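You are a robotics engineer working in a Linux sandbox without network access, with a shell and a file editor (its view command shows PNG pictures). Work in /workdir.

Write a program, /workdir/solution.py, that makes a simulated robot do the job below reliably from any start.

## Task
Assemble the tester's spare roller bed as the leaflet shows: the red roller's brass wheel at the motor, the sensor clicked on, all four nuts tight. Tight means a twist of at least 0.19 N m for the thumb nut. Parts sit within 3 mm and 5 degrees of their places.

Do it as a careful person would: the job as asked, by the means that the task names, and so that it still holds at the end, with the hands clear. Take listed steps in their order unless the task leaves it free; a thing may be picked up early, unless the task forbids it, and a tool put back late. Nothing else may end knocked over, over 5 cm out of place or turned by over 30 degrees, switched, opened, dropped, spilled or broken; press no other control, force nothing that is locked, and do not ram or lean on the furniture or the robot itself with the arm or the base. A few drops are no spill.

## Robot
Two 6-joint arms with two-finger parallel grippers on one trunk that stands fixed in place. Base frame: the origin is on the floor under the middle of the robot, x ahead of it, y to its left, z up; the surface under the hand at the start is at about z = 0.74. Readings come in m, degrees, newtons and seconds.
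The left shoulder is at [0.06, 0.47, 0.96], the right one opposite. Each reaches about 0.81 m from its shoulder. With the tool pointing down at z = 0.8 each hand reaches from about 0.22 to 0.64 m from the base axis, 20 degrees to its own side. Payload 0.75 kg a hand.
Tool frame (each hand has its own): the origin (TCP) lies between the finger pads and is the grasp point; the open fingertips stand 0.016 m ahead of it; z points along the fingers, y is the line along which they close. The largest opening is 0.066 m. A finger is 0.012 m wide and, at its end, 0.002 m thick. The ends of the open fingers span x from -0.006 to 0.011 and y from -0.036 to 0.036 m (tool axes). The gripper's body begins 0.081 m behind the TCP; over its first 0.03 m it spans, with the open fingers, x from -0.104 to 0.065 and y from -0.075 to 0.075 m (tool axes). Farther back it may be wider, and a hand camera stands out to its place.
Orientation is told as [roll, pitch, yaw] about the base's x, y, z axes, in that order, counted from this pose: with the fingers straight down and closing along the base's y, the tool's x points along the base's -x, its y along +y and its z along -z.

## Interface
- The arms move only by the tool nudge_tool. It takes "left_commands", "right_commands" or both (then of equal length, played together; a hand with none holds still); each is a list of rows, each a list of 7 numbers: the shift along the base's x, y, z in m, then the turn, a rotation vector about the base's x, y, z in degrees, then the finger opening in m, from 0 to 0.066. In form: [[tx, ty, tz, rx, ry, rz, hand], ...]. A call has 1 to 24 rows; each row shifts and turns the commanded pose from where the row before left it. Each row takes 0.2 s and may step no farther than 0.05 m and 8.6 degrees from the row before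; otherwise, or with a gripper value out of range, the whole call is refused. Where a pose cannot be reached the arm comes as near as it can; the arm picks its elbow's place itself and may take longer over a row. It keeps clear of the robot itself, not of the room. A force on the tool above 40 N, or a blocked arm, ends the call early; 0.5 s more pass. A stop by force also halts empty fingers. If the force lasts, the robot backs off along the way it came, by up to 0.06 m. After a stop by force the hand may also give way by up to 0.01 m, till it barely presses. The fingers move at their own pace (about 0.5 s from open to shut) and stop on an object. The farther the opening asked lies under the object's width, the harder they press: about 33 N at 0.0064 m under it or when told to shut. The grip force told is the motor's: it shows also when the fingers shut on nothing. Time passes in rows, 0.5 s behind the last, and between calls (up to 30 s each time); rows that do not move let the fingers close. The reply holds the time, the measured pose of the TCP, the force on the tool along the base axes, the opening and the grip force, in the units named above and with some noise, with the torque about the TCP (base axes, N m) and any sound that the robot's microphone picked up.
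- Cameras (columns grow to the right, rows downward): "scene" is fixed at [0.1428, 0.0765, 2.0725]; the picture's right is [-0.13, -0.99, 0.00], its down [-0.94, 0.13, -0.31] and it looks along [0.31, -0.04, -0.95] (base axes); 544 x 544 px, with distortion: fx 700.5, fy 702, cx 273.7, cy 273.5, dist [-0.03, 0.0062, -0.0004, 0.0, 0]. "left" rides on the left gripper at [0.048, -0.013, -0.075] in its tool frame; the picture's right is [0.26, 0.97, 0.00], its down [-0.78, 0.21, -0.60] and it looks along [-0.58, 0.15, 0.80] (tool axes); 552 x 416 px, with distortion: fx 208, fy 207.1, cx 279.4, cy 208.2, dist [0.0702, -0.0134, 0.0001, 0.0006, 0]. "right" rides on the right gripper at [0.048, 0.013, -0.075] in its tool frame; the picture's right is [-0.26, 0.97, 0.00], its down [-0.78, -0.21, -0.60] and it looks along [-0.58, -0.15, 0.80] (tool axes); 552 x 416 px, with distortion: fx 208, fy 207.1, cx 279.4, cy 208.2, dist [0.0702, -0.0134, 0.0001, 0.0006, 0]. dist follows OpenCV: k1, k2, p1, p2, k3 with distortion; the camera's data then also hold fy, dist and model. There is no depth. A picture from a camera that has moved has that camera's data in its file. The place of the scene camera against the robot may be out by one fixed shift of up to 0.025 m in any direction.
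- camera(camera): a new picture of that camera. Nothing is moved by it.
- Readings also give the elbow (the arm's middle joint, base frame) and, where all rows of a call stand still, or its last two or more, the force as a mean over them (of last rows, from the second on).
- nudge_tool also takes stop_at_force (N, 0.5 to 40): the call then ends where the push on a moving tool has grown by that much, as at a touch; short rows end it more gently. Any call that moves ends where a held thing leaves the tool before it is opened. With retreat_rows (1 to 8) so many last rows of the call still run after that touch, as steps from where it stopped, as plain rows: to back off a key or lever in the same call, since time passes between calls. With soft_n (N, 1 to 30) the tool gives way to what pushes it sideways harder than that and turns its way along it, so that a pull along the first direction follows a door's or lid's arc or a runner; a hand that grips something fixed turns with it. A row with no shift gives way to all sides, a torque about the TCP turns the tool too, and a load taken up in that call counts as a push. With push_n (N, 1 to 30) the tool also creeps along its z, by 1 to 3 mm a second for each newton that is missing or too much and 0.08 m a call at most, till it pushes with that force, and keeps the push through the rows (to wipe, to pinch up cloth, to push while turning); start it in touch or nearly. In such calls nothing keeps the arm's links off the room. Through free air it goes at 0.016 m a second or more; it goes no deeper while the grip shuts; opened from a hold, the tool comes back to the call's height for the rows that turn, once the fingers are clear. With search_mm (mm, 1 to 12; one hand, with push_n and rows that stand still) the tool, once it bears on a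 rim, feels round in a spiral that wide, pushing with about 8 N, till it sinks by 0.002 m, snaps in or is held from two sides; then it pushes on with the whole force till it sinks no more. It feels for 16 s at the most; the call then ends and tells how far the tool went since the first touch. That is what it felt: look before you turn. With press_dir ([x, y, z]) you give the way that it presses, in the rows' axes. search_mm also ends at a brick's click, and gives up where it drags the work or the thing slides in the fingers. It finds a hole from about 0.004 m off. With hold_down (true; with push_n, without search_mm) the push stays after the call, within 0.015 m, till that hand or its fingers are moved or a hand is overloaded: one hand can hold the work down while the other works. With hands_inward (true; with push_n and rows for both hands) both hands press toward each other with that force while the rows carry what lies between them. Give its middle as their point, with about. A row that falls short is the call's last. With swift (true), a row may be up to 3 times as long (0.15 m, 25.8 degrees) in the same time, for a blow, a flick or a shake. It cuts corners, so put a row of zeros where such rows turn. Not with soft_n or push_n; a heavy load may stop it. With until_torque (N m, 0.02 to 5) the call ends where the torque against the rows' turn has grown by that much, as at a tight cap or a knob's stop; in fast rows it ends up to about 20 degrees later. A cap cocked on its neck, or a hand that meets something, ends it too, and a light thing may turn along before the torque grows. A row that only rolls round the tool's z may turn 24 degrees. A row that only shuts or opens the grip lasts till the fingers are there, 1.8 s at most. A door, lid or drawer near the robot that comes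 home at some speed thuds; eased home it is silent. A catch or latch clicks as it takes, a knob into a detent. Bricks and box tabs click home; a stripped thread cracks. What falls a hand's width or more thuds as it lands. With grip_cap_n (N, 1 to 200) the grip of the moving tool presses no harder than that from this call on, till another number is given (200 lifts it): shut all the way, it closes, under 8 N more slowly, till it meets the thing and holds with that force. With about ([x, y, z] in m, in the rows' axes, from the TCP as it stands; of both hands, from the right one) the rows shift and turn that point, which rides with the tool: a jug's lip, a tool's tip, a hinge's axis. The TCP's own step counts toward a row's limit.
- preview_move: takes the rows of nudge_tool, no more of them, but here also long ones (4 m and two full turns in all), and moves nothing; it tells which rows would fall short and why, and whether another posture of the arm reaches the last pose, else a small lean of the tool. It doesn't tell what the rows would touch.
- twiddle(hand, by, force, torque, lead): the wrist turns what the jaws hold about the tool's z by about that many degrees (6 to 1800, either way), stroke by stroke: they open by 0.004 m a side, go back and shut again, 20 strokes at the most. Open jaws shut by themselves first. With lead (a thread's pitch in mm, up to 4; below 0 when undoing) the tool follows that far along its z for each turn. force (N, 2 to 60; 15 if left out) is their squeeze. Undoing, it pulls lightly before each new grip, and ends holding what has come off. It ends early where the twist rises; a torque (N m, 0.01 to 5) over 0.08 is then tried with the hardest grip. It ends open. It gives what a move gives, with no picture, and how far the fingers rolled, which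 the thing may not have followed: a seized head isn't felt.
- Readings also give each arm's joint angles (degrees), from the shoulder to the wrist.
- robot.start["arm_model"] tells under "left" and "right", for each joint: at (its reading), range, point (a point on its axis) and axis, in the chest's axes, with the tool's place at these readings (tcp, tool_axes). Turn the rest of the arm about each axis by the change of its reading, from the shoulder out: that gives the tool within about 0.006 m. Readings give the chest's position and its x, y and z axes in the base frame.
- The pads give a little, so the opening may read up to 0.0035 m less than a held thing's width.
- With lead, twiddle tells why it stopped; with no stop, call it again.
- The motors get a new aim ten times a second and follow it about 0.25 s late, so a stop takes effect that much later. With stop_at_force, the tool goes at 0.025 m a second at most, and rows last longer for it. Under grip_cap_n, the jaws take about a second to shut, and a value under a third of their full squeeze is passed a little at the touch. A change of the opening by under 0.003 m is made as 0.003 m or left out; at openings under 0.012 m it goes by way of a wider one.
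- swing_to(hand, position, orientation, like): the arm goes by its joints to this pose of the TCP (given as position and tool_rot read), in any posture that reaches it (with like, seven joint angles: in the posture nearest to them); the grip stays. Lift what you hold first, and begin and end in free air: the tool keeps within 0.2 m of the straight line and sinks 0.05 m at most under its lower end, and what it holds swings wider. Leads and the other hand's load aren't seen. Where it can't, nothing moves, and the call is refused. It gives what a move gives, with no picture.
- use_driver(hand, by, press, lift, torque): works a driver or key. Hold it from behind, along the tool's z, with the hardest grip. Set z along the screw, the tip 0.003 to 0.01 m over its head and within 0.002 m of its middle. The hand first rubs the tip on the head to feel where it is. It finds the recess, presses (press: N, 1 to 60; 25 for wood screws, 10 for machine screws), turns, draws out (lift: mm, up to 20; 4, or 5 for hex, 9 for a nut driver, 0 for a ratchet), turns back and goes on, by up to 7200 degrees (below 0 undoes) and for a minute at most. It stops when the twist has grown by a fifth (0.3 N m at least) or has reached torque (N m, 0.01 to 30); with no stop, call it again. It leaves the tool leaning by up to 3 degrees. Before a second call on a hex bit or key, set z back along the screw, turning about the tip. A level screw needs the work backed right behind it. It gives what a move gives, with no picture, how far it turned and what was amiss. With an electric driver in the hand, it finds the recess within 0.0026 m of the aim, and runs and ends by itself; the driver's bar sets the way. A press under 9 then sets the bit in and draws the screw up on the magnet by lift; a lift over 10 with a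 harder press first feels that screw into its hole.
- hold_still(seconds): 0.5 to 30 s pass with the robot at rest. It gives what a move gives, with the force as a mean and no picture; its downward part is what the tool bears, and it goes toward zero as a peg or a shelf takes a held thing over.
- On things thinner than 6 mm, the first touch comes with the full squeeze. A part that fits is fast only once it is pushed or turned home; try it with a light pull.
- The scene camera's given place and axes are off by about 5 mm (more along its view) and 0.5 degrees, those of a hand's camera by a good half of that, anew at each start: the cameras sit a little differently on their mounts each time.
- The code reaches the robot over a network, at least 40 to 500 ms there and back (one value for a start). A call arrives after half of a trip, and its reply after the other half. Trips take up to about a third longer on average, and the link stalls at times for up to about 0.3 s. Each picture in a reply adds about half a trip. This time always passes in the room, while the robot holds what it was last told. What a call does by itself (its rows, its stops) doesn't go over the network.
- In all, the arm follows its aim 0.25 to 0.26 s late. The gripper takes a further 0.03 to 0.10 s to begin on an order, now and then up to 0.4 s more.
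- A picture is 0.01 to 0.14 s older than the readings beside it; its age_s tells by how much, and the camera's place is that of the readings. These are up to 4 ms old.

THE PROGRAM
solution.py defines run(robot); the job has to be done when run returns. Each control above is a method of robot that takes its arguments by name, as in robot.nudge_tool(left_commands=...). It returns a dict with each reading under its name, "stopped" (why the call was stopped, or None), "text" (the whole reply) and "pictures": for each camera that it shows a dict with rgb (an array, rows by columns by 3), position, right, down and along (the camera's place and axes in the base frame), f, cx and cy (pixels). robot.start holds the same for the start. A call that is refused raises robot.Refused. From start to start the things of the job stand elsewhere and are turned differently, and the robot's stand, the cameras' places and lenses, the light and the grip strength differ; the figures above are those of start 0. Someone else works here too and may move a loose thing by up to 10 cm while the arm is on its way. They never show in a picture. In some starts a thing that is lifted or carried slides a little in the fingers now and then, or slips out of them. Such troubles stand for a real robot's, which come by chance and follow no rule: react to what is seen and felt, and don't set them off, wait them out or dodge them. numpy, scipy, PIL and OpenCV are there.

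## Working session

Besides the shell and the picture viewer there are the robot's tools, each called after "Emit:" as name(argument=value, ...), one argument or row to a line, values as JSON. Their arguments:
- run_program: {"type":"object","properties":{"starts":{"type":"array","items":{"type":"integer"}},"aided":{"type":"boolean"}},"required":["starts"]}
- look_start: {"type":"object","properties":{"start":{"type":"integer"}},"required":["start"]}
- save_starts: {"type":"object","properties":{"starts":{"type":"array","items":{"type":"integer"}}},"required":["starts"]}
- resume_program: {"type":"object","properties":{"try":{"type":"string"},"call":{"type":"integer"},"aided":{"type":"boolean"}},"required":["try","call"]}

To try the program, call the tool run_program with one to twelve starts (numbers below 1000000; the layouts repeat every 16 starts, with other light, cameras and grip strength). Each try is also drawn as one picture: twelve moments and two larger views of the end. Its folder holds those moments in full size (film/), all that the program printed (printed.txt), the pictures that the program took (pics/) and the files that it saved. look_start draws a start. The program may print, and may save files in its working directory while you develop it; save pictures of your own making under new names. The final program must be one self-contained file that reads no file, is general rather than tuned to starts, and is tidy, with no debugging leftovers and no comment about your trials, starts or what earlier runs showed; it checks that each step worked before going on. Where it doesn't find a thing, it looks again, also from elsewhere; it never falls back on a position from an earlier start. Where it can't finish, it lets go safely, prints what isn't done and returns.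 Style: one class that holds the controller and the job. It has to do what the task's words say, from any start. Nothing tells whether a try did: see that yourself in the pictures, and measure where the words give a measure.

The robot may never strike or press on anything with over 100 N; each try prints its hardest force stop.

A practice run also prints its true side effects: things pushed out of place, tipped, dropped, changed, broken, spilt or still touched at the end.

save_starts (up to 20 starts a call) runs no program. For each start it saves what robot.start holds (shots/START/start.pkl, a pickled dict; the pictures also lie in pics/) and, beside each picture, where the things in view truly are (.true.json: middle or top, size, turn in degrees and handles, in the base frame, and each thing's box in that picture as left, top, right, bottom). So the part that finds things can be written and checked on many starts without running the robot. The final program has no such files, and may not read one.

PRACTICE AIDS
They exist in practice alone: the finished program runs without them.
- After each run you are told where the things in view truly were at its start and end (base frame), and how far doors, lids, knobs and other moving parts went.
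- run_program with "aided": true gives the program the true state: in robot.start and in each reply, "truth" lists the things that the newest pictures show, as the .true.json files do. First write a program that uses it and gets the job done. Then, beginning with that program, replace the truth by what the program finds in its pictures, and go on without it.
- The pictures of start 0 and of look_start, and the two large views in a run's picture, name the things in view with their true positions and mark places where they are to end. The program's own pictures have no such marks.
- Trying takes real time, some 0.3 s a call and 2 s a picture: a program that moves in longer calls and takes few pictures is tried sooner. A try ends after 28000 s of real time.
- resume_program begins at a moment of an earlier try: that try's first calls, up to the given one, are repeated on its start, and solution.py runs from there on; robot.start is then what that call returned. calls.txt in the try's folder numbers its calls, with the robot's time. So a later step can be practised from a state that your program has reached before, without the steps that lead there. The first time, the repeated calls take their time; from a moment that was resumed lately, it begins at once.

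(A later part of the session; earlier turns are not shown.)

Emit:
run_program(
  starts=[71,37,46,77,79,73,80,82,86,88,92,81],
  aided=true,
)

```text
start 71: the program ran to its end; ended at 1469 s after 812 calls; force stops 0; side effects: none; picture: runs/041_start71/film.png
truly, at the start (base frame, m): roller bed frame middle [0.591, 0.05, 0.77], turned -102.0 degrees; drive roller middle [0.559, 0.309, 0.759], turned -90.0 degrees; idle roller middle [0.551, 0.405, 0.759], turned -90.0 degrees; idle roller middle [0.551, 0.357, 0.759], turned -90.0 degrees; idle roller middle [0.552, 0.261, 0.759], turned -90.0 degrees; clamp bar middle [0.58, -0.235, 0.758], turned -90.0 degrees; clamp bar middle [0.642, -0.3, 0.758], turned -99.0 degrees; speed sensor middle [0.505, -0.335, 0.756], turned -90.0 degrees; thumb nut middle [0.515, -0.133, 0.751], turned 90.0 degrees; thumb nut middle [0.493, -0.185, 0.751], turned 90.0 degrees; thumb nut middle [0.372, -0.249, 0.747], turned 130.0 degrees; thumb nut middle [0.31, -0.261, 0.747], turned 9.0 degrees; clamp tray middle [0.56, -0.235, 0.746], turned -90.0 degrees; roller tray middle [0.551, 0.332, 0.748], turned -90.0 degrees
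truly, at the end (base frame, m): roller bed frame middle [0.35, 0.04, 0.77], turned -90.0 degrees; drive roller middle [0.339, 0.107, 0.772], turned -90.0 degrees; idle roller middle [0.332, -0.026, 0.772], turned -90.0 degrees; idle roller middle [0.331, 0.074, 0.772], turned -90.0 degrees; idle roller middle [0.332, 0.007, 0.772], turned -90.0 degrees; clamp bar middle [0.269, 0.04, 0.786], turned -90.0 degrees; clamp bar middle [0.393, 0.041, 0.786], turned -90.0 degrees; speed sensor middle [0.331, 0.04, 0.765], turned -90.0 degrees; thumb nut middle [0.392, 0.138, 0.799], turned 123.0 degrees; thumb nut middle [0.27, 0.138, 0.799], turned 179.0 degrees; thumb nut middle [0.27, -0.058, 0.799], turned -144.0 degrees; thumb nut middle [0.392, -0.058, 0.799], turned 48.0 degrees; playmat middle [0.536, 0.562, 0.76], its own corners [[0.465, 0.656, 0.745], [0.483, 0.478, 0.746], [0.608, 0.467, 0.778], [0.596, 0.656, 0.745]], 29% lying open; mat tray middle [0.535, 0.565, 0.757], turned -90.0 degrees; roller tray middle [0.55, 0.332, 0.748], turned -89.0 degrees; yellow plug middle [0.245, 0.777, 0.746], turned 0.0 degrees
The roller bed is assembled.

start 37: the program ran to its end; ended at 1603 s after 807 calls; force stops 0; side effects: none; picture: runs/041_start37/film.png
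truly, at the start (base frame, m): roller bed frame middle [0.417, 0.027, 0.77], turned 178.0 degrees; drive roller middle [0.554, 0.238, 0.759], turned -89.0 degrees; idle roller middle [0.545, 0.334, 0.759], turned -89.0 degrees; idle roller middle [0.546, 0.286, 0.759], turned -89.0 degrees; idle roller middle [0.547, 0.19, 0.759], turned -89.0 degrees; clamp bar middle [0.524, -0.264, 0.758], turned 97.0 degrees; clamp bar middle [0.58, -0.285, 0.758], turned -90.0 degrees; speed sensor middle [0.455, -0.385, 0.756], turned -90.0 degrees; thumb nut middle [0.465, -0.183, 0.751], turned 90.0 degrees; thumb nut middle [0.443, -0.235, 0.751], turned 90.0 degrees; thumb nut middle [0.448, -0.332, 0.751], turned -92.0 degrees; thumb nut middle [0.363, -0.344, 0.747], turned -167.0 degrees; roller tray middle [0.546, 0.261, 0.748], turned -89.0 degrees; clamp tray middle [0.51, -0.285, 0.746], turned -90.0 degrees
truly, at the end (base frame, m): roller bed frame middle [0.364, -0.005, 0.77], turned -176.0 degrees; idle roller middle [0.33, 0.011, 0.772], turned -176.0 degrees; idle roller middle [0.396, 0.016, 0.772], turned -176.0 degrees; idle roller middle [0.296, 0.009, 0.772], turned 4.0 degrees; clamp bar middle [0.357, 0.074, 0.786], turned -176.0 degrees; clamp bar middle [0.368, -0.048, 0.786], turned -176.0 degrees; speed sensor middle [0.363, 0.013, 0.765], turned 4.0 degrees; thumb nut middle [0.26, 0.067, 0.799], turned 172.0 degrees; thumb nut middle [0.465, -0.04, 0.799], turned 160.0 degrees; thumb nut middle [0.27, -0.055, 0.799], turned -101.0 degrees; playmat middle [0.486, 0.512, 0.76], its own corners [[0.415, 0.606, 0.745], [0.433, 0.428, 0.746], [0.558, 0.417, 0.778], [0.546, 0.606, 0.745]], 29% lying open; mat tray middle [0.485, 0.515, 0.757],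 turned -90.0 degrees; red plug middle [0.295, 0.732, 0.746], turned 0.0 degrees; yellow plug middle [0.195, 0.727, 0.746], turned 0.0 degrees; clamp tray middle [0.51, -0.285, 0.746], turned -90.0 degrees; roller tray middle [0.546, 0.261, 0.748], turned -89.0 degrees
The roller bed is assembled.

start 46: the program ran to its end; ended at 1556 s after 701 calls; force stops 0; side effects: none; picture: runs/041_start46/film.png
truly, at the start (base frame, m): roller bed frame middle [0.459, -0.05, 0.77], turned -7.0 degrees; drive roller middle [0.55, 0.204, 0.759], turned -80.0 degrees; idle roller middle [0.525, 0.297, 0.759], turned -80.0 degrees; idle roller middle [0.534, 0.25, 0.759], turned -80.0 degrees; idle roller middle [0.55, 0.156, 0.759], turned -80.0 degrees; clamp bar middle [0.527, -0.367, 0.758], turned 79.0 degrees; clamp bar middle [0.606, -0.388, 0.758], turned 78.0 degrees; speed sensor middle [0.455, -0.435, 0.756], turned -90.0 degrees; thumb nut middle [0.465, -0.233, 0.751], turned 90.0 degrees; thumb nut middle [0.443, -0.285, 0.751], turned 90.0 degrees; thumb nut middle [0.428, -0.328, 0.751], turned 90.0 degrees; thumb nut middle [0.386, -0.398, 0.747], turned 30.0 degrees; clamp tray middle [0.51, -0.335, 0.746], turned -90.0 degrees; roller tray middle [0.538, 0.225, 0.748], turned -80.0 degrees
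truly, at the end (base frame, m): roller bed frame middle [0.351, -0.008, 0.77], turned -1.0 degrees; drive roller middle [0.283, -0.016, 0.772], turned 179.0 degrees; idle roller middle [0.417, -0.028, 0.772], turned 179.0 degrees; idle roller middle [0.317, -0.025, 0.772], turned 179.0 degrees; idle roller middle [0.383, -0.026, 0.772], turned 179.0 degrees; clamp bar middle [0.352, 0.035, 0.786], turned -1.0 degrees; clamp bar middle [0.348, -0.088, 0.786], turned 179.0 degrees; speed sensor middle [0.35, -0.026, 0.765], turned -2.0 degrees; thumb nut middle [0.254, 0.037, 0.799], turned 144.0 degrees; thumb nut middle [0.447, -0.089, 0.799], turned 146.0 degrees; thumb nut middle [0.45, 0.032, 0.799], turned 146.0 degrees; thumb nut middle [0.251, -0.085, 0.799], turned 132.0 degrees; playmat middle [0.486, 0.462, 0.76], its own corners [[0.415, 0.556, 0.745], [0.433, 0.378, 0.746], [0.558, 0.367, 0.778], [0.546, 0.556, 0.745]], 29% lying open; mat tray middle [0.485, 0.465, 0.757], turned -90.0 degrees; red plug middle [0.295, 0.682, 0.746], turned 0.0 degrees; yellow plug middle [0.195, 0.677, 0.746], turned 0.0 degrees
The roller bed is assembled.

start 77: the program ran to its end; ended at 1823 s after 904 calls; force stops 9, the hardest at 50 N; side effects: none; picture: runs/041_start77/film.png
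truly, at the start (base frame, m): roller bed frame middle [0.489, -0.004, 0.77], turned -94.0 degrees; drive roller middle [0.556, 0.26, 0.759], turned -89.0 degrees; idle roller middle [0.546, 0.356, 0.759], turned -89.0 degrees; idle roller middle [0.547, 0.308, 0.759], turned -89.0 degrees; idle roller middle [0.549, 0.212, 0.759], turned -89.0 degrees; clamp bar middle [0.415, -0.436, 0.748], turned 177.0 degrees; clamp bar middle [0.619, -0.367, 0.757], turned -125.0 degrees; speed sensor middle [0.475, -0.385, 0.756], turned -94.0 degrees; thumb nut middle [0.465, -0.183, 0.751], turned 90.0 degrees; thumb nut middle [0.443, -0.235, 0.751], turned 90.0 degrees; thumb nut middle [0.485, -0.323, 0.751], turned 10.0 degrees; thumb nut middle [0.443, -0.339, 0.751], turned 90.0 degrees; clamp tray middle [0.51, -0.285, 0.746], turned -90.0 degrees
truly, at the end (base frame, m): roller bed frame middle [0.348, -0.001, 0.77], turned -90.0 degrees; drive roller middle [0.339, 0.065, 0.772], turned -90.0 degrees; idle roller middle [0.329, -0.035, 0.772], turned -90.0 degrees; idle roller middle [0.331, 0.032, 0.772], turned -91.0 degrees; idle roller middle [0.329, -0.068, 0.772], turned -90.0 degrees; clamp bar middle [0.3, -0.106, 0.774], turned -149.0 degrees; clamp bar middle [0.391, -0.002, 0.786], turned -90.0 degrees; speed sensor middle [0.329, -0.001, 0.765], turned -91.0 degrees; thumb nut middle [0.378, 0.219, 0.747], turned 21.0 degrees; thumb nut middle [0.391, 0.096, 0.807], turned 128.0 degrees; thumb nut middle [0.365, -0.128, 0.752], turned 140.0 degrees; thumb nut middle [0.269, 0.097, 0.799], turned -158.0 degrees; playmat middle [0.486, 0.512, 0.76], its own corners [[0.415, 0.606, 0.745], [0.433, 0.428, 0.746], [0.558, 0.417, 0.778], [0.546, 0.606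, 0.745]], 29% lying open; mat tray middle [0.485, 0.515, 0.757], turned -90.0 degrees; clamp tray middle [0.51, -0.285, 0.746], turned -90.0 degrees; roller tray middle [0.548, 0.282, 0.748], turned -89.0 degrees
Stopped: stopped in row 4 (left hand): the force on the tool passed its limit at 40 N (the readings are from after the stop); the commanded pose is now the measured one. Not done: thumb nut, thumb nut, thumb nut

start 79: the program ran to its end; ended at 1100 s after 487 calls; force stops 0; side effects: none; picture: runs/041_start79/film.png
truly, at the start (base frame, m): roller bed frame middle [0.466, -0.052, 0.77], turned 86.0 degrees; drive roller middle [0.569, 0.203, 0.759], turned -98.0 degrees; idle roller middle [0.575, 0.299, 0.759], turned -98.0 degrees; idle roller middle [0.568, 0.251, 0.759], turned -98.0 degrees; idle roller middle [0.555, 0.156, 0.759], turned -98.0 degrees; clamp bar middle [0.58, -0.335, 0.758], turned -90.0 degrees; clamp bar middle [0.675, -0.229, 0.748], turned -92.0 degrees; speed sensor middle [0.525, -0.441, 0.756], turned 116.0 degrees; thumb nut middle [0.515, -0.233, 0.751], turned 90.0 degrees; thumb nut middle [0.493, -0.285, 0.751], turned 90.0 degrees; thumb nut middle [0.539, -0.323, 0.751], turned -146.0 degrees; thumb nut middle [0.357, -0.366, 0.747], turned 138.0 degrees; clamp tray middle [0.56, -0.335, 0.746], turned -90.0 degrees
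truly, at the end (base frame, m): roller bed frame middle [0.306, -0.003, 0.77], turned 90.0 degrees; drive roller middle [0.316, -0.07, 0.772], turned -90.0 degrees; idle roller middle [0.325, 0.029, 0.772], turned -90.0 degrees; idle roller middle [0.324, -0.036, 0.772], turned -90.0 degrees; idle roller middle [0.493, 0.099, 0.75], turned -96.0 degrees; clamp bar middle [0.58, -0.335, 0.758], turned -90.0 degrees; clamp bar middle [0.675, -0.229, 0.748], turned -92.0 degrees; speed sensor middle [0.324, -0.003, 0.765], turned 91.0 degrees; thumb nut middle [0.515, -0.233, 0.751], turned 90.0 degrees; thumb nut middle [0.493, -0.285, 0.751], turned 90.0 degrees; thumb nut middle [0.539, -0.323, 0.751], turned -146.0 degrees; thumb nut middle [0.357, -0.366, 0.747], turned 138.0 degrees; yellow plug middle [0.245, 0.678, 0.746], turned 0.0 degrees; red plug middle [0.345, 0.683, 0.746], turned 0.0 degrees; playmat middle [0.536, 0.462, 0.76], its own corners [[0.465, 0.556, 0.745], [0.482, 0.379, 0.746], [0.608, 0.367, 0.778], [0.596, 0.556, 0.745]], 29% lying open; mat tray middle [0.535, 0.465, 0.757], turned -90.0 degrees
Stopped: the fingers don't get down to the idle roller. Not done: idle roller, clamp bar, clamp bar, thumb nut, thumb nut, thumb nut, thumb nut

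start 73: the program ran to its end; ended at 1962 s after 863 calls; force stops 1, the hardest at 40 N; side effects: none; picture: runs/041_start73/film.png
truly, at the start (base frame, m): roller bed frame middle [0.572, -0.105, 0.77], turned -97.0 degrees; drive roller middle [0.522, 0.128, 0.759], turned -93.0 degrees; idle roller middle [0.518, 0.225, 0.759], turned -93.0 degrees; idle roller middle [0.516, 0.177, 0.759], turned -93.0 degrees; idle roller middle [0.512, 0.081, 0.759], turned -93.0 degrees; clamp bar middle [0.58, -0.385, 0.758], turned -90.0 degrees; clamp bar middle [0.654, -0.367, 0.755], turned 90.0 degrees; speed sensor middle [0.38, -0.456, 0.752], turned 153.0 degrees; thumb nut middle [0.515, -0.283, 0.751], turned 90.0 degrees; thumb nut middle [0.493, -0.335, 0.751], turned 90.0 degrees; thumb nut middle [0.437, -0.359, 0.747], turned -6.0 degrees; thumb nut middle [0.518, -0.485, 0.751], turned 159.0 degrees; roller tray middle [0.515, 0.152, 0.748], turned -93.0 degrees; clamp tray middle [0.56, -0.385, 0.746], turned -90.0 degrees
truly, at the end (base frame, m): roller bed frame middle [0.345, -0.078, 0.77], turned -91.0 degrees; drive roller middle [0.337, -0.011, 0.772], turned -91.0 degrees; idle roller middle [0.325, -0.11, 0.772], turned 89.0 degrees; idle roller middle [0.327, -0.044, 0.772], turned -91.0 degrees; idle roller middle [0.324, -0.145, 0.772], turned -91.0 degrees; clamp bar middle [0.388, -0.078, 0.786], turned -91.0 degrees; clamp bar middle [0.265, -0.077, 0.786], turned -91.0 degrees; speed sensor middle [0.327, -0.078, 0.765], turned 89.0 degrees; thumb nut middle [0.264, -0.175, 0.799], turned 163.0 degrees; thumb nut middle [0.389, 0.019, 0.799], turned 163.0 degrees; thumb nut middle [0.267, 0.021, 0.799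], turned 138.0 degrees; thumb nut middle [0.386, -0.177, 0.799], turned -124.0 degrees; yellow plug middle [0.245, 0.627, 0.746], turned 0.0 degrees; red plug middle [0.345, 0.632, 0.746], turned 0.0 degrees; playmat middle [0.536, 0.412, 0.76], its own corners [[0.465, 0.506, 0.745], [0.483, 0.328, 0.746], [0.608, 0.317, 0.778], [0.596, 0.506, 0.745]], 29% lying open; mat tray middle [0.535, 0.415, 0.757], turned -90.0 degrees
The roller bed is assembled.

start 80: the program ran to its end; ended at 1639 s after 901 calls; force stops 0; side effects: none; picture: runs/041_start80/film.png
truly, at the start (base frame, m): roller bed frame middle [0.536, 0.032, 0.77], turned -90.0 degrees; drive roller middle [0.612, 0.284, 0.759], turned -83.0 degrees; idle roller middle [0.593, 0.379, 0.759], turned -83.0 degrees; idle roller middle [0.599, 0.331, 0.759], turned -83.0 degrees; idle roller middle [0.61, 0.236, 0.759], turned -83.0 degrees; clamp bar middle [0.58, -0.235, 0.758], turned -90.0 degrees; clamp bar middle [0.661, -0.219, 0.758], turned 108.0 degrees; speed sensor middle [0.479, -0.35, 0.756], turned -95.0 degrees; thumb nut middle [0.515, -0.133, 0.751], turned 90.0 degrees; thumb nut middle [0.493, -0.185, 0.751], turned 90.0 degrees; thumb nut middle [0.437, -0.257, 0.747], turned -140.0 degrees; thumb nut middle [0.493, -0.289, 0.751], turned 90.0 degrees; clamp tray middle [0.56, -0.235, 0.746], turned -90.0 degrees; roller tray middle [0.602, 0.306, 0.748], turned -83.0 degrees
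truly, at the end (base frame, m): roller bed frame middle [0.34, 0.018, 0.77], turned -89.0 degrees; drive roller middle [0.329, 0.085, 0.772], turned -89.0 degrees; idle roller middle [0.321, 0.051, 0.772], turned -89.0 degrees; idle roller middle [0.321, -0.049, 0.772], turned 91.0 degrees; idle roller middle [0.323, -0.014, 0.772], turned -89.0 degrees; clamp bar middle [0.383, 0.019, 0.786], turned -90.0 degrees; clamp bar middle [0.26, 0.017, 0.786], turned -89.0 degrees; speed sensor middle [0.321, 0.018, 0.765], turned 90.0 degrees; thumb nut middle [0.259, 0.115, 0.799], turned 176.0 degrees; thumb nut middle [0.381, 0.117, 0.799], turned 111.0 degrees; thumb nut middle [0.383, -0.079, 0.799], turned -66.0 degrees; thumb nut middle [0.261, -0.081, 0.799], turned 165.0 degrees; playmat middle [0.536, 0.562, 0.76], its own corners [[0.465, 0.656, 0.745], [0.482, 0.479, 0.746], [0.608, 0.467, 0.778], [0.596, 0.656, 0.745]], 29% lying open; mat tray middle [0.535, 0.565, 0.757], turned -90.0 degrees; yellow plug middle [0.245, 0.778, 0.746], turned 0.0 degrees; red plug middle [0.345, 0.783, 0.746], turned 0.0 degrees
The roller bed is assembled.

start 82: the program ran to its end; ended at 1695 s after 784 calls; force stops 0; side effects: none; picture: runs/041_start82/film.png
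truly, at the start (base frame, m): roller bed frame middle [0.43, 0.048, 0.77], turned -103.0 degrees; drive roller middle [0.549, 0.302, 0.759], turned -82.0 degrees; idle roller middle [0.528, 0.396, 0.759], turned -82.0 degrees; idle roller middle [0.535, 0.349, 0.759], turned -82.0 degrees; idle roller middle [0.548, 0.254, 0.759], turned -82.0 degrees; clamp bar middle [0.53, -0.235, 0.758], turned -90.0 degrees; clamp bar middle [0.58, -0.235, 0.758], turned -90.0 degrees; speed sensor middle [0.455, -0.335, 0.756], turned -90.0 degrees; thumb nut middle [0.465, -0.133, 0.751], turned 90.0 degrees; thumb nut middle [0.443, -0.185, 0.751], turned 90.0 degrees; thumb nut middle [0.467, -0.268, 0.751], turned 48.0 degrees; thumb nut middle [0.303, -0.337, 0.747], turned -54.0 degrees; roller tray middle [0.538, 0.324, 0.748], turned -82.0 degrees; clamp tray middle [0.51, -0.235, 0.746], turned -90.0 degrees
truly, at the end (base frame, m): roller bed frame middle [0.348, 0.026, 0.77], turned -90.0 degrees; drive roller middle [0.338, 0.092, 0.772], turned -90.0 degrees; idle roller middle [0.33, -0.008, 0.772], turned -90.0 degrees; idle roller middle [0.33, -0.042, 0.772], turned 90.0 degrees; idle roller middle [0.33, 0.058, 0.772], turned -90.0 degrees; clamp bar middle [0.391, 0.026, 0.786], turned -90.0 degrees; clamp bar middle [0.268, 0.025, 0.786], turned -90.0 degrees; speed sensor middle [0.329, 0.026, 0.765], turned -89.0 degrees; thumb nut middle [0.39, 0.124, 0.799], turned 169.0 degrees; thumb nut middle [0.268, 0.123, 0.799], turned -178.0 degrees; thumb nut middle [0.391, -0.072, 0.799], turned 105.0 degrees; thumb nut middle [0.269, -0.073, 0.799], turned 13.0 degrees; playmat middle [0.486, 0.562, 0.76], its own corners [[0.415, 0.656, 0.745], [0.433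, 0.478, 0.746], [0.558, 0.467, 0.778], [0.546, 0.656, 0.745]], 29% lying open; mat tray middle [0.485, 0.565, 0.757], turned -90.0 degrees; roller tray middle [0.537, 0.324, 0.748], turned -82.0 degrees; red plug middle [0.295, 0.782, 0.746], turned 0.0 degrees
The roller bed is assembled.

start 86: the program ran to its end; ended at 1582 s after 733 calls; force stops 0; side effects: none; picture: runs/041_start86/film.png
truly, at the start (base frame, m): roller bed frame middle [0.551, 0.053, 0.77], turned -81.0 degrees; drive roller middle [0.478, 0.309, 0.759], turned -89.0 degrees; idle roller middle [0.469, 0.405, 0.759], turned -89.0 degrees; idle roller middle [0.47, 0.357, 0.759], turned -89.0 degrees; idle roller middle [0.472, 0.261, 0.759], turned -89.0 degrees; clamp bar middle [0.53, -0.235, 0.758], turned -90.0 degrees; clamp bar middle [0.58, -0.235, 0.758], turned -90.0 degrees; speed sensor middle [0.332, -0.299, 0.752], turned 178.0 degrees; thumb nut middle [0.465, -0.133, 0.751], turned 90.0 degrees; thumb nut middle [0.443, -0.185, 0.751], turned 90.0 degrees; thumb nut middle [0.391, -0.215, 0.747], turned 129.0 degrees; thumb nut middle [0.443, -0.289, 0.751], turned 90.0 degrees; clamp tray middle [0.51, -0.235, 0.746], turned -90.0 degrees; roller tray middle [0.47, 0.332, 0.748], turned -89.0 degrees
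truly, at the end (base frame, m): roller bed frame middle [0.349, 0.026, 0.77], turned -90.0 degrees; drive roller middle [0.338, 0.093, 0.772], turned -90.0 degrees; idle roller middle [0.332, -0.006, 0.772], turned -90.0 degrees; idle roller middle [0.331, 0.059, 0.772], turned -89.0 degrees; idle roller middle [0.331, -0.041, 0.772], turned -90.0 degrees; clamp bar middle [0.392, 0.027, 0.786], turned -90.0 degrees; clamp bar middle [0.269, 0.026, 0.786], turned -90.0 degrees; speed sensor middle [0.33, 0.026, 0.765], turned 91.0 degrees; thumb nut middle [0.27, -0.072, 0.799], turned 164.0 degrees; thumb nut middle [0.392, -0.071, 0.799], turned 150.0 degrees; thumb nut middle [0.269, 0.124, 0.799], turned -177.0 degrees; thumb nut middle [0.391, 0.125, 0.799], turned 114.0 degrees; playmat middle [0.486, 0.562, 0.76], its own corners [[0.415, 0.656, 0.745], [0.432, 0.479, 0.746], [0.558, 0.467, 0.778], [0.546, 0.656, 0.745]], 29% lying open; mat tray middle [0.485, 0.565, 0.757], turned -90.0 degrees; roller tray middle [0.47, 0.333, 0.748], turned -89.0 degrees; red plug middle [0.295, 0.783, 0.746], turned 0.0 degrees
The roller bed is assembled.

start 88: the program ran to its end; ended at 1596 s after 763 calls; force stops 0; side effects: none; picture: runs/041_start88/film.png
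truly, at the start (base frame, m): roller bed frame middle [0.546, -0.016, 0.77], turned 3.0 degrees; drive roller middle [0.588, 0.235, 0.759], turned -111.0 degrees; idle roller middle [0.615, 0.328, 0.759], turned -111.0 degrees; idle roller middle [0.598, 0.283, 0.759], turned -111.0 degrees; idle roller middle [0.563, 0.193, 0.759], turned -111.0 degrees; clamp bar middle [0.58, -0.285, 0.758], turned -90.0 degrees; clamp bar middle [0.63, -0.285, 0.758], turned -90.0 degrees; speed sensor middle [0.437, -0.403, 0.752], turned 117.0 degrees; thumb nut middle [0.515, -0.183, 0.751], turned 90.0 degrees; thumb nut middle [0.493, -0.235, 0.751], turned 90.0 degrees; thumb nut middle [0.487, -0.294, 0.751], turned -21.0 degrees; thumb nut middle [0.405, -0.345, 0.747], turned -83.0 degrees; clamp tray middle [0.56, -0.285, 0.746], turned -90.0 degrees; roller tray middle [0.589, 0.259, 0.748], turned -111.0 degrees
truly, at the end (base frame, m): roller bed frame middle [0.365, 0.006, 0.77], turned 0.0 degrees; drive roller middle [0.298, -0.006, 0.772], turned 0.0 degrees; idle roller middle [0.432, -0.012, 0.772], turned 180.0 degrees; idle roller middle [0.332, -0.014, 0.772], turned 180.0 degrees; idle roller middle [0.398, -0.014, 0.772], turned 180.0 degrees; clamp bar middle [0.366, 0.048, 0.786], turned 179.0 degrees; clamp bar middle [0.365, -0.074, 0.786], turned 0.0 degrees; speed sensor middle [0.365, -0.013, 0.765], turned -179.0 degrees; thumb nut middle [0.267, -0.073, 0.799], turned -105.0 degrees; thumb nut middle [0.463, -0.074, 0.799], turned 149.0 degrees; thumb nut middle [0.267, 0.049, 0.799], turned 72.0 degrees; thumb nut middle [0.463, 0.048, 0.799], turned -75.0 degrees; playmat middle [0.536, 0.512, 0.76], its own corners [[0.465, 0.606,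 0.745], [0.482, 0.429, 0.746], [0.608, 0.417, 0.778], [0.596, 0.606, 0.745]], 29% lying open; mat tray middle [0.535, 0.515, 0.757], turned -90.0 degrees; yellow plug middle [0.245, 0.728, 0.746], turned 0.0 degrees; red plug middle [0.345, 0.733, 0.746], turned 0.0 degrees
The roller bed is assembled.

start 92: the program ran to its end; ended at 1679 s after 802 calls; force stops 0; side effects: none; picture: runs/041_start92/film.png
truly, at the start (base frame, m): roller bed frame middle [0.537, 0.038, 0.77], turned 10.0 degrees; drive roller middle [0.561, 0.272, 0.759], turned -93.0 degrees; idle roller middle [0.559, 0.368, 0.759], turned -93.0 degrees; idle roller middle [0.556, 0.321, 0.759], turned -93.0 degrees; idle roller middle [0.551, 0.225, 0.759], turned -93.0 degrees; clamp bar middle [0.517, -0.296, 0.758], turned -75.0 degrees; clamp bar middle [0.633, -0.231, 0.746], turned 87.0 degrees; speed sensor middle [0.307, -0.311, 0.752], turned 171.0 degrees; thumb nut middle [0.465, -0.133, 0.751], turned 90.0 degrees; thumb nut middle [0.443, -0.185, 0.751], turned 90.0 degrees; thumb nut middle [0.309, -0.236, 0.747], turned 48.0 degrees; thumb nut middle [0.362, -0.24, 0.747], turned 172.0 degrees; clamp tray middle [0.51, -0.235, 0.746], turned -90.0 degrees; roller tray middle [0.555, 0.296, 0.748], turned -93.0 degrees
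truly, at the end (base frame, m): roller bed frame middle [0.369, 0.015, 0.77], turned -1.0 degrees; drive roller middle [0.302, 0.007, 0.772], turned -1.0 degrees; idle roller middle [0.336, -0.002, 0.772], turned 179.0 degrees; idle roller middle [0.435, -0.004, 0.772], turned 179.0 degrees; idle roller middle [0.401, -0.004, 0.772], turned 179.0 degrees; clamp bar middle [0.367, -0.065, 0.786], turned 179.0 degrees; clamp bar middle [0.37, 0.059, 0.786], turned 179.0 degrees; speed sensor middle [0.369, -0.003, 0.765], turned 179.0 degrees; thumb nut middle [0.27, -0.062, 0.799], turned 160.0 degrees; thumb nut middle [0.272, 0.06, 0.799], turned 174.0 degrees; thumb nut middle [0.466, -0.066, 0.799], turned 101.0 degrees; thumb nut middle [0.468, 0.056, 0.799], turned -149.0 degrees; playmat middle [0.486, 0.562, 0.76], its own corners [[0.415, 0.656, 0.745], [0.433, 0.478, 0.746], [0.558, 0.467, 0.778], [0.546, 0.656, 0.745]], 29% lying open; mat tray middle [0.485, 0.565, 0.757], turned -90.0 degrees; roller tray middle [0.555, 0.296, 0.748], turned -93.0 degrees; red plug middle [0.295, 0.782, 0.746], turned 0.0 degrees
The roller bed is assembled.

start 81: the program ran to its end; ended at 1285 s after 679 calls; force stops 0; side effects: none; picture: runs/041_start81/film.png
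truly, at the start (base frame, m): roller bed frame middle [0.515, -0.01, 0.77], turned -171.0 degrees; drive roller middle [0.529, 0.25, 0.759], turned -77.0 degrees; idle roller middle [0.5, 0.342, 0.759], turned -77.0 degrees; idle roller middle [0.511, 0.295, 0.759], turned -77.0 degrees; idle roller middle [0.533, 0.202, 0.759], turned -77.0 degrees; clamp bar middle [0.53, -0.285, 0.758], turned -90.0 degrees; clamp bar middle [0.58, -0.285, 0.758], turned -90.0 degrees; speed sensor middle [0.455, -0.385, 0.756], turned -90.0 degrees; thumb nut middle [0.465, -0.183, 0.751], turned 90.0 degrees; thumb nut middle [0.443, -0.235, 0.751], turned 90.0 degrees; thumb nut middle [0.465, -0.287, 0.751], turned 90.0 degrees; thumb nut middle [0.392, -0.339, 0.747], turned 19.0 degrees; roller tray middle [0.517, 0.271, 0.748], turned -77.0 degrees
truly, at the end (base frame, m): roller bed frame middle [0.364, -0.027, 0.77], turned -180.0 degrees; drive roller middle [0.431, -0.015, 0.772], turned 180.0 degrees; idle roller middle [0.298, -0.009, 0.772], turned -180.0 degrees; idle roller middle [0.331, -0.008, 0.772], turned -180.0 degrees; idle roller middle [0.398, -0.008, 0.772], turned -180.0 degrees; clamp bar middle [0.365, -0.07, 0.786], turned 180.0 degrees; clamp bar middle [0.364, 0.054, 0.786], turned -180.0 degrees; speed sensor middle [0.364, -0.008, 0.765], turned 0.0 degrees; thumb nut middle [0.266, 0.053, 0.799], turned 164.0 degrees; thumb nut middle [0.462, -0.069, 0.799], turned 149.0 degrees; thumb nut middle [0.266, -0.069, 0.799], turned 165.0 degrees; thumb nut middle [0.462, 0.053, 0.799], turned 133.0 degrees; playmat middle [0.486, 0.512, 0.76], its own corners [[0.415, 0.606, 0.745], [0.433, 0.428, 0.746], [0.558, 0.417, 0.778], [0.546, 0.606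, 0.745]], 29% lying open; mat tray middle [0.485, 0.515, 0.757], turned -90.0 degrees; red plug middle [0.295, 0.732, 0.746], turned 0.0 degrees; yellow plug middle [0.195, 0.727, 0.746], turned 0.0 degrees
The roller bed is assembled.
```

```bash
cd /workdir; ls; ls runs | tail -20; wc -l src/*; cat dev/sb.sh dev/lg.sh; cat dev/x3.py
```

```text
dev
pics
runs
shots
solution.py
src
start0
040_start71
040_start73
040_start74
040_start75
040_start76
040_start77
040_start78
040_start79
041_start37
041_start46
041_start71
041_start73
041_start77
041_start79
041_start80
041_start81
041_start82
041_start86
041_start88
041_start92
  113 src/a_geometry.py
  165 src/b_models.py
  185 src/c_vision.py
  107 src/c_wide.py
  117 src/d_kinds.py
  318 src/m_robot.py
   70 src/m_seek.py
  135 src/n_pull.py
  273 src/o_handle.py
  143 src/p_nuts.py
 1626 total
#!/bin/bash
# usage: sb.sh 037 : setbacks, stops and failed tries of each start
for d in /workdir/runs/$1_start*; do echo "== $(basename $d) $(tail -1 $d/log.txt)"; awk '/====/{cur=$4" "$5} /SETBACK|STOPPED|REFUSED|TEXT|(lower|seated|fast) -> False/{if($0!~/heard: snap/){$0=$0; print cur": "$0}}' $d/log.txt | sed 's/hand out of reach, approached as far as the arm can//; s/(the readings are.*)//; s/ lean.*//; s/  */ /g; s/SETBACK in //; s/; the commanded pose[^[]*/ /' | cut -c1-${W:-150} | head -${H:-12}; done
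#!/bin/bash
# usage: lg.sh run from to [f]   (f: with fits)
awk -v a=$2 -v b=$3 '$1+0>=a && $1+0<=b' /workdir/runs/$1/log.txt | (if [ -z "$4" ]; then grep -v " fit[0-9]"; else cat; fi) | sed 's/hand out of reach, approached as far as the arm can//; s/(the readings are from after.*//; s/  */ /g' | cut -c1-${W:-190}
exec(open('/workdir/dev/hook.py').read())
# recovery test: the fingers open by themselves on the way, for two of the parts
_travel=RollerBedJob.travel; DROPS=None
def travel(s,arm,goal):
    global DROPS,RNG
    if DROPS is None:
        RNG=np.random.default_rng(int(abs(s.robot.start['pictures']['scene']['position'][1])*1e4)); DROPS=set(RNG.choice(8,2,replace=False)); say(N(),'DROPS',DROPS)
    i=len(s.fitted)
    if arm.held and i in DROPS and traceback.extract_stack()[-2].name=='fit_part':
        DROPS.discard(i); f=RNG.uniform(0,0.45); here=s.tool(arm)
        path=s.route(arm,s.raised(arm,here,TRAVEL_HEIGHT),arm.q,0.04); k=len(path)
        path+=s.route(arm,s.raised(arm,goal,TRAVEL_HEIGHT),path[-1],0.04)
        k+=int(f*(len(path)-k)); s.send({arm.name:np.array(path[:k])+arm.sag}); arm.opening=arm.width+0.006
        s.send({arm.name:np.array(path[k:k+1])+arm.sag}); say(N(),'SETBACK in INJECTED DROP',arm.held.kind.name,s.tool(arm)[:3,3]); s.grip(arm,0)
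        raise Setback('dropped')
    return _travel(s,arm,goal)
RollerBedJob.travel=travel
```

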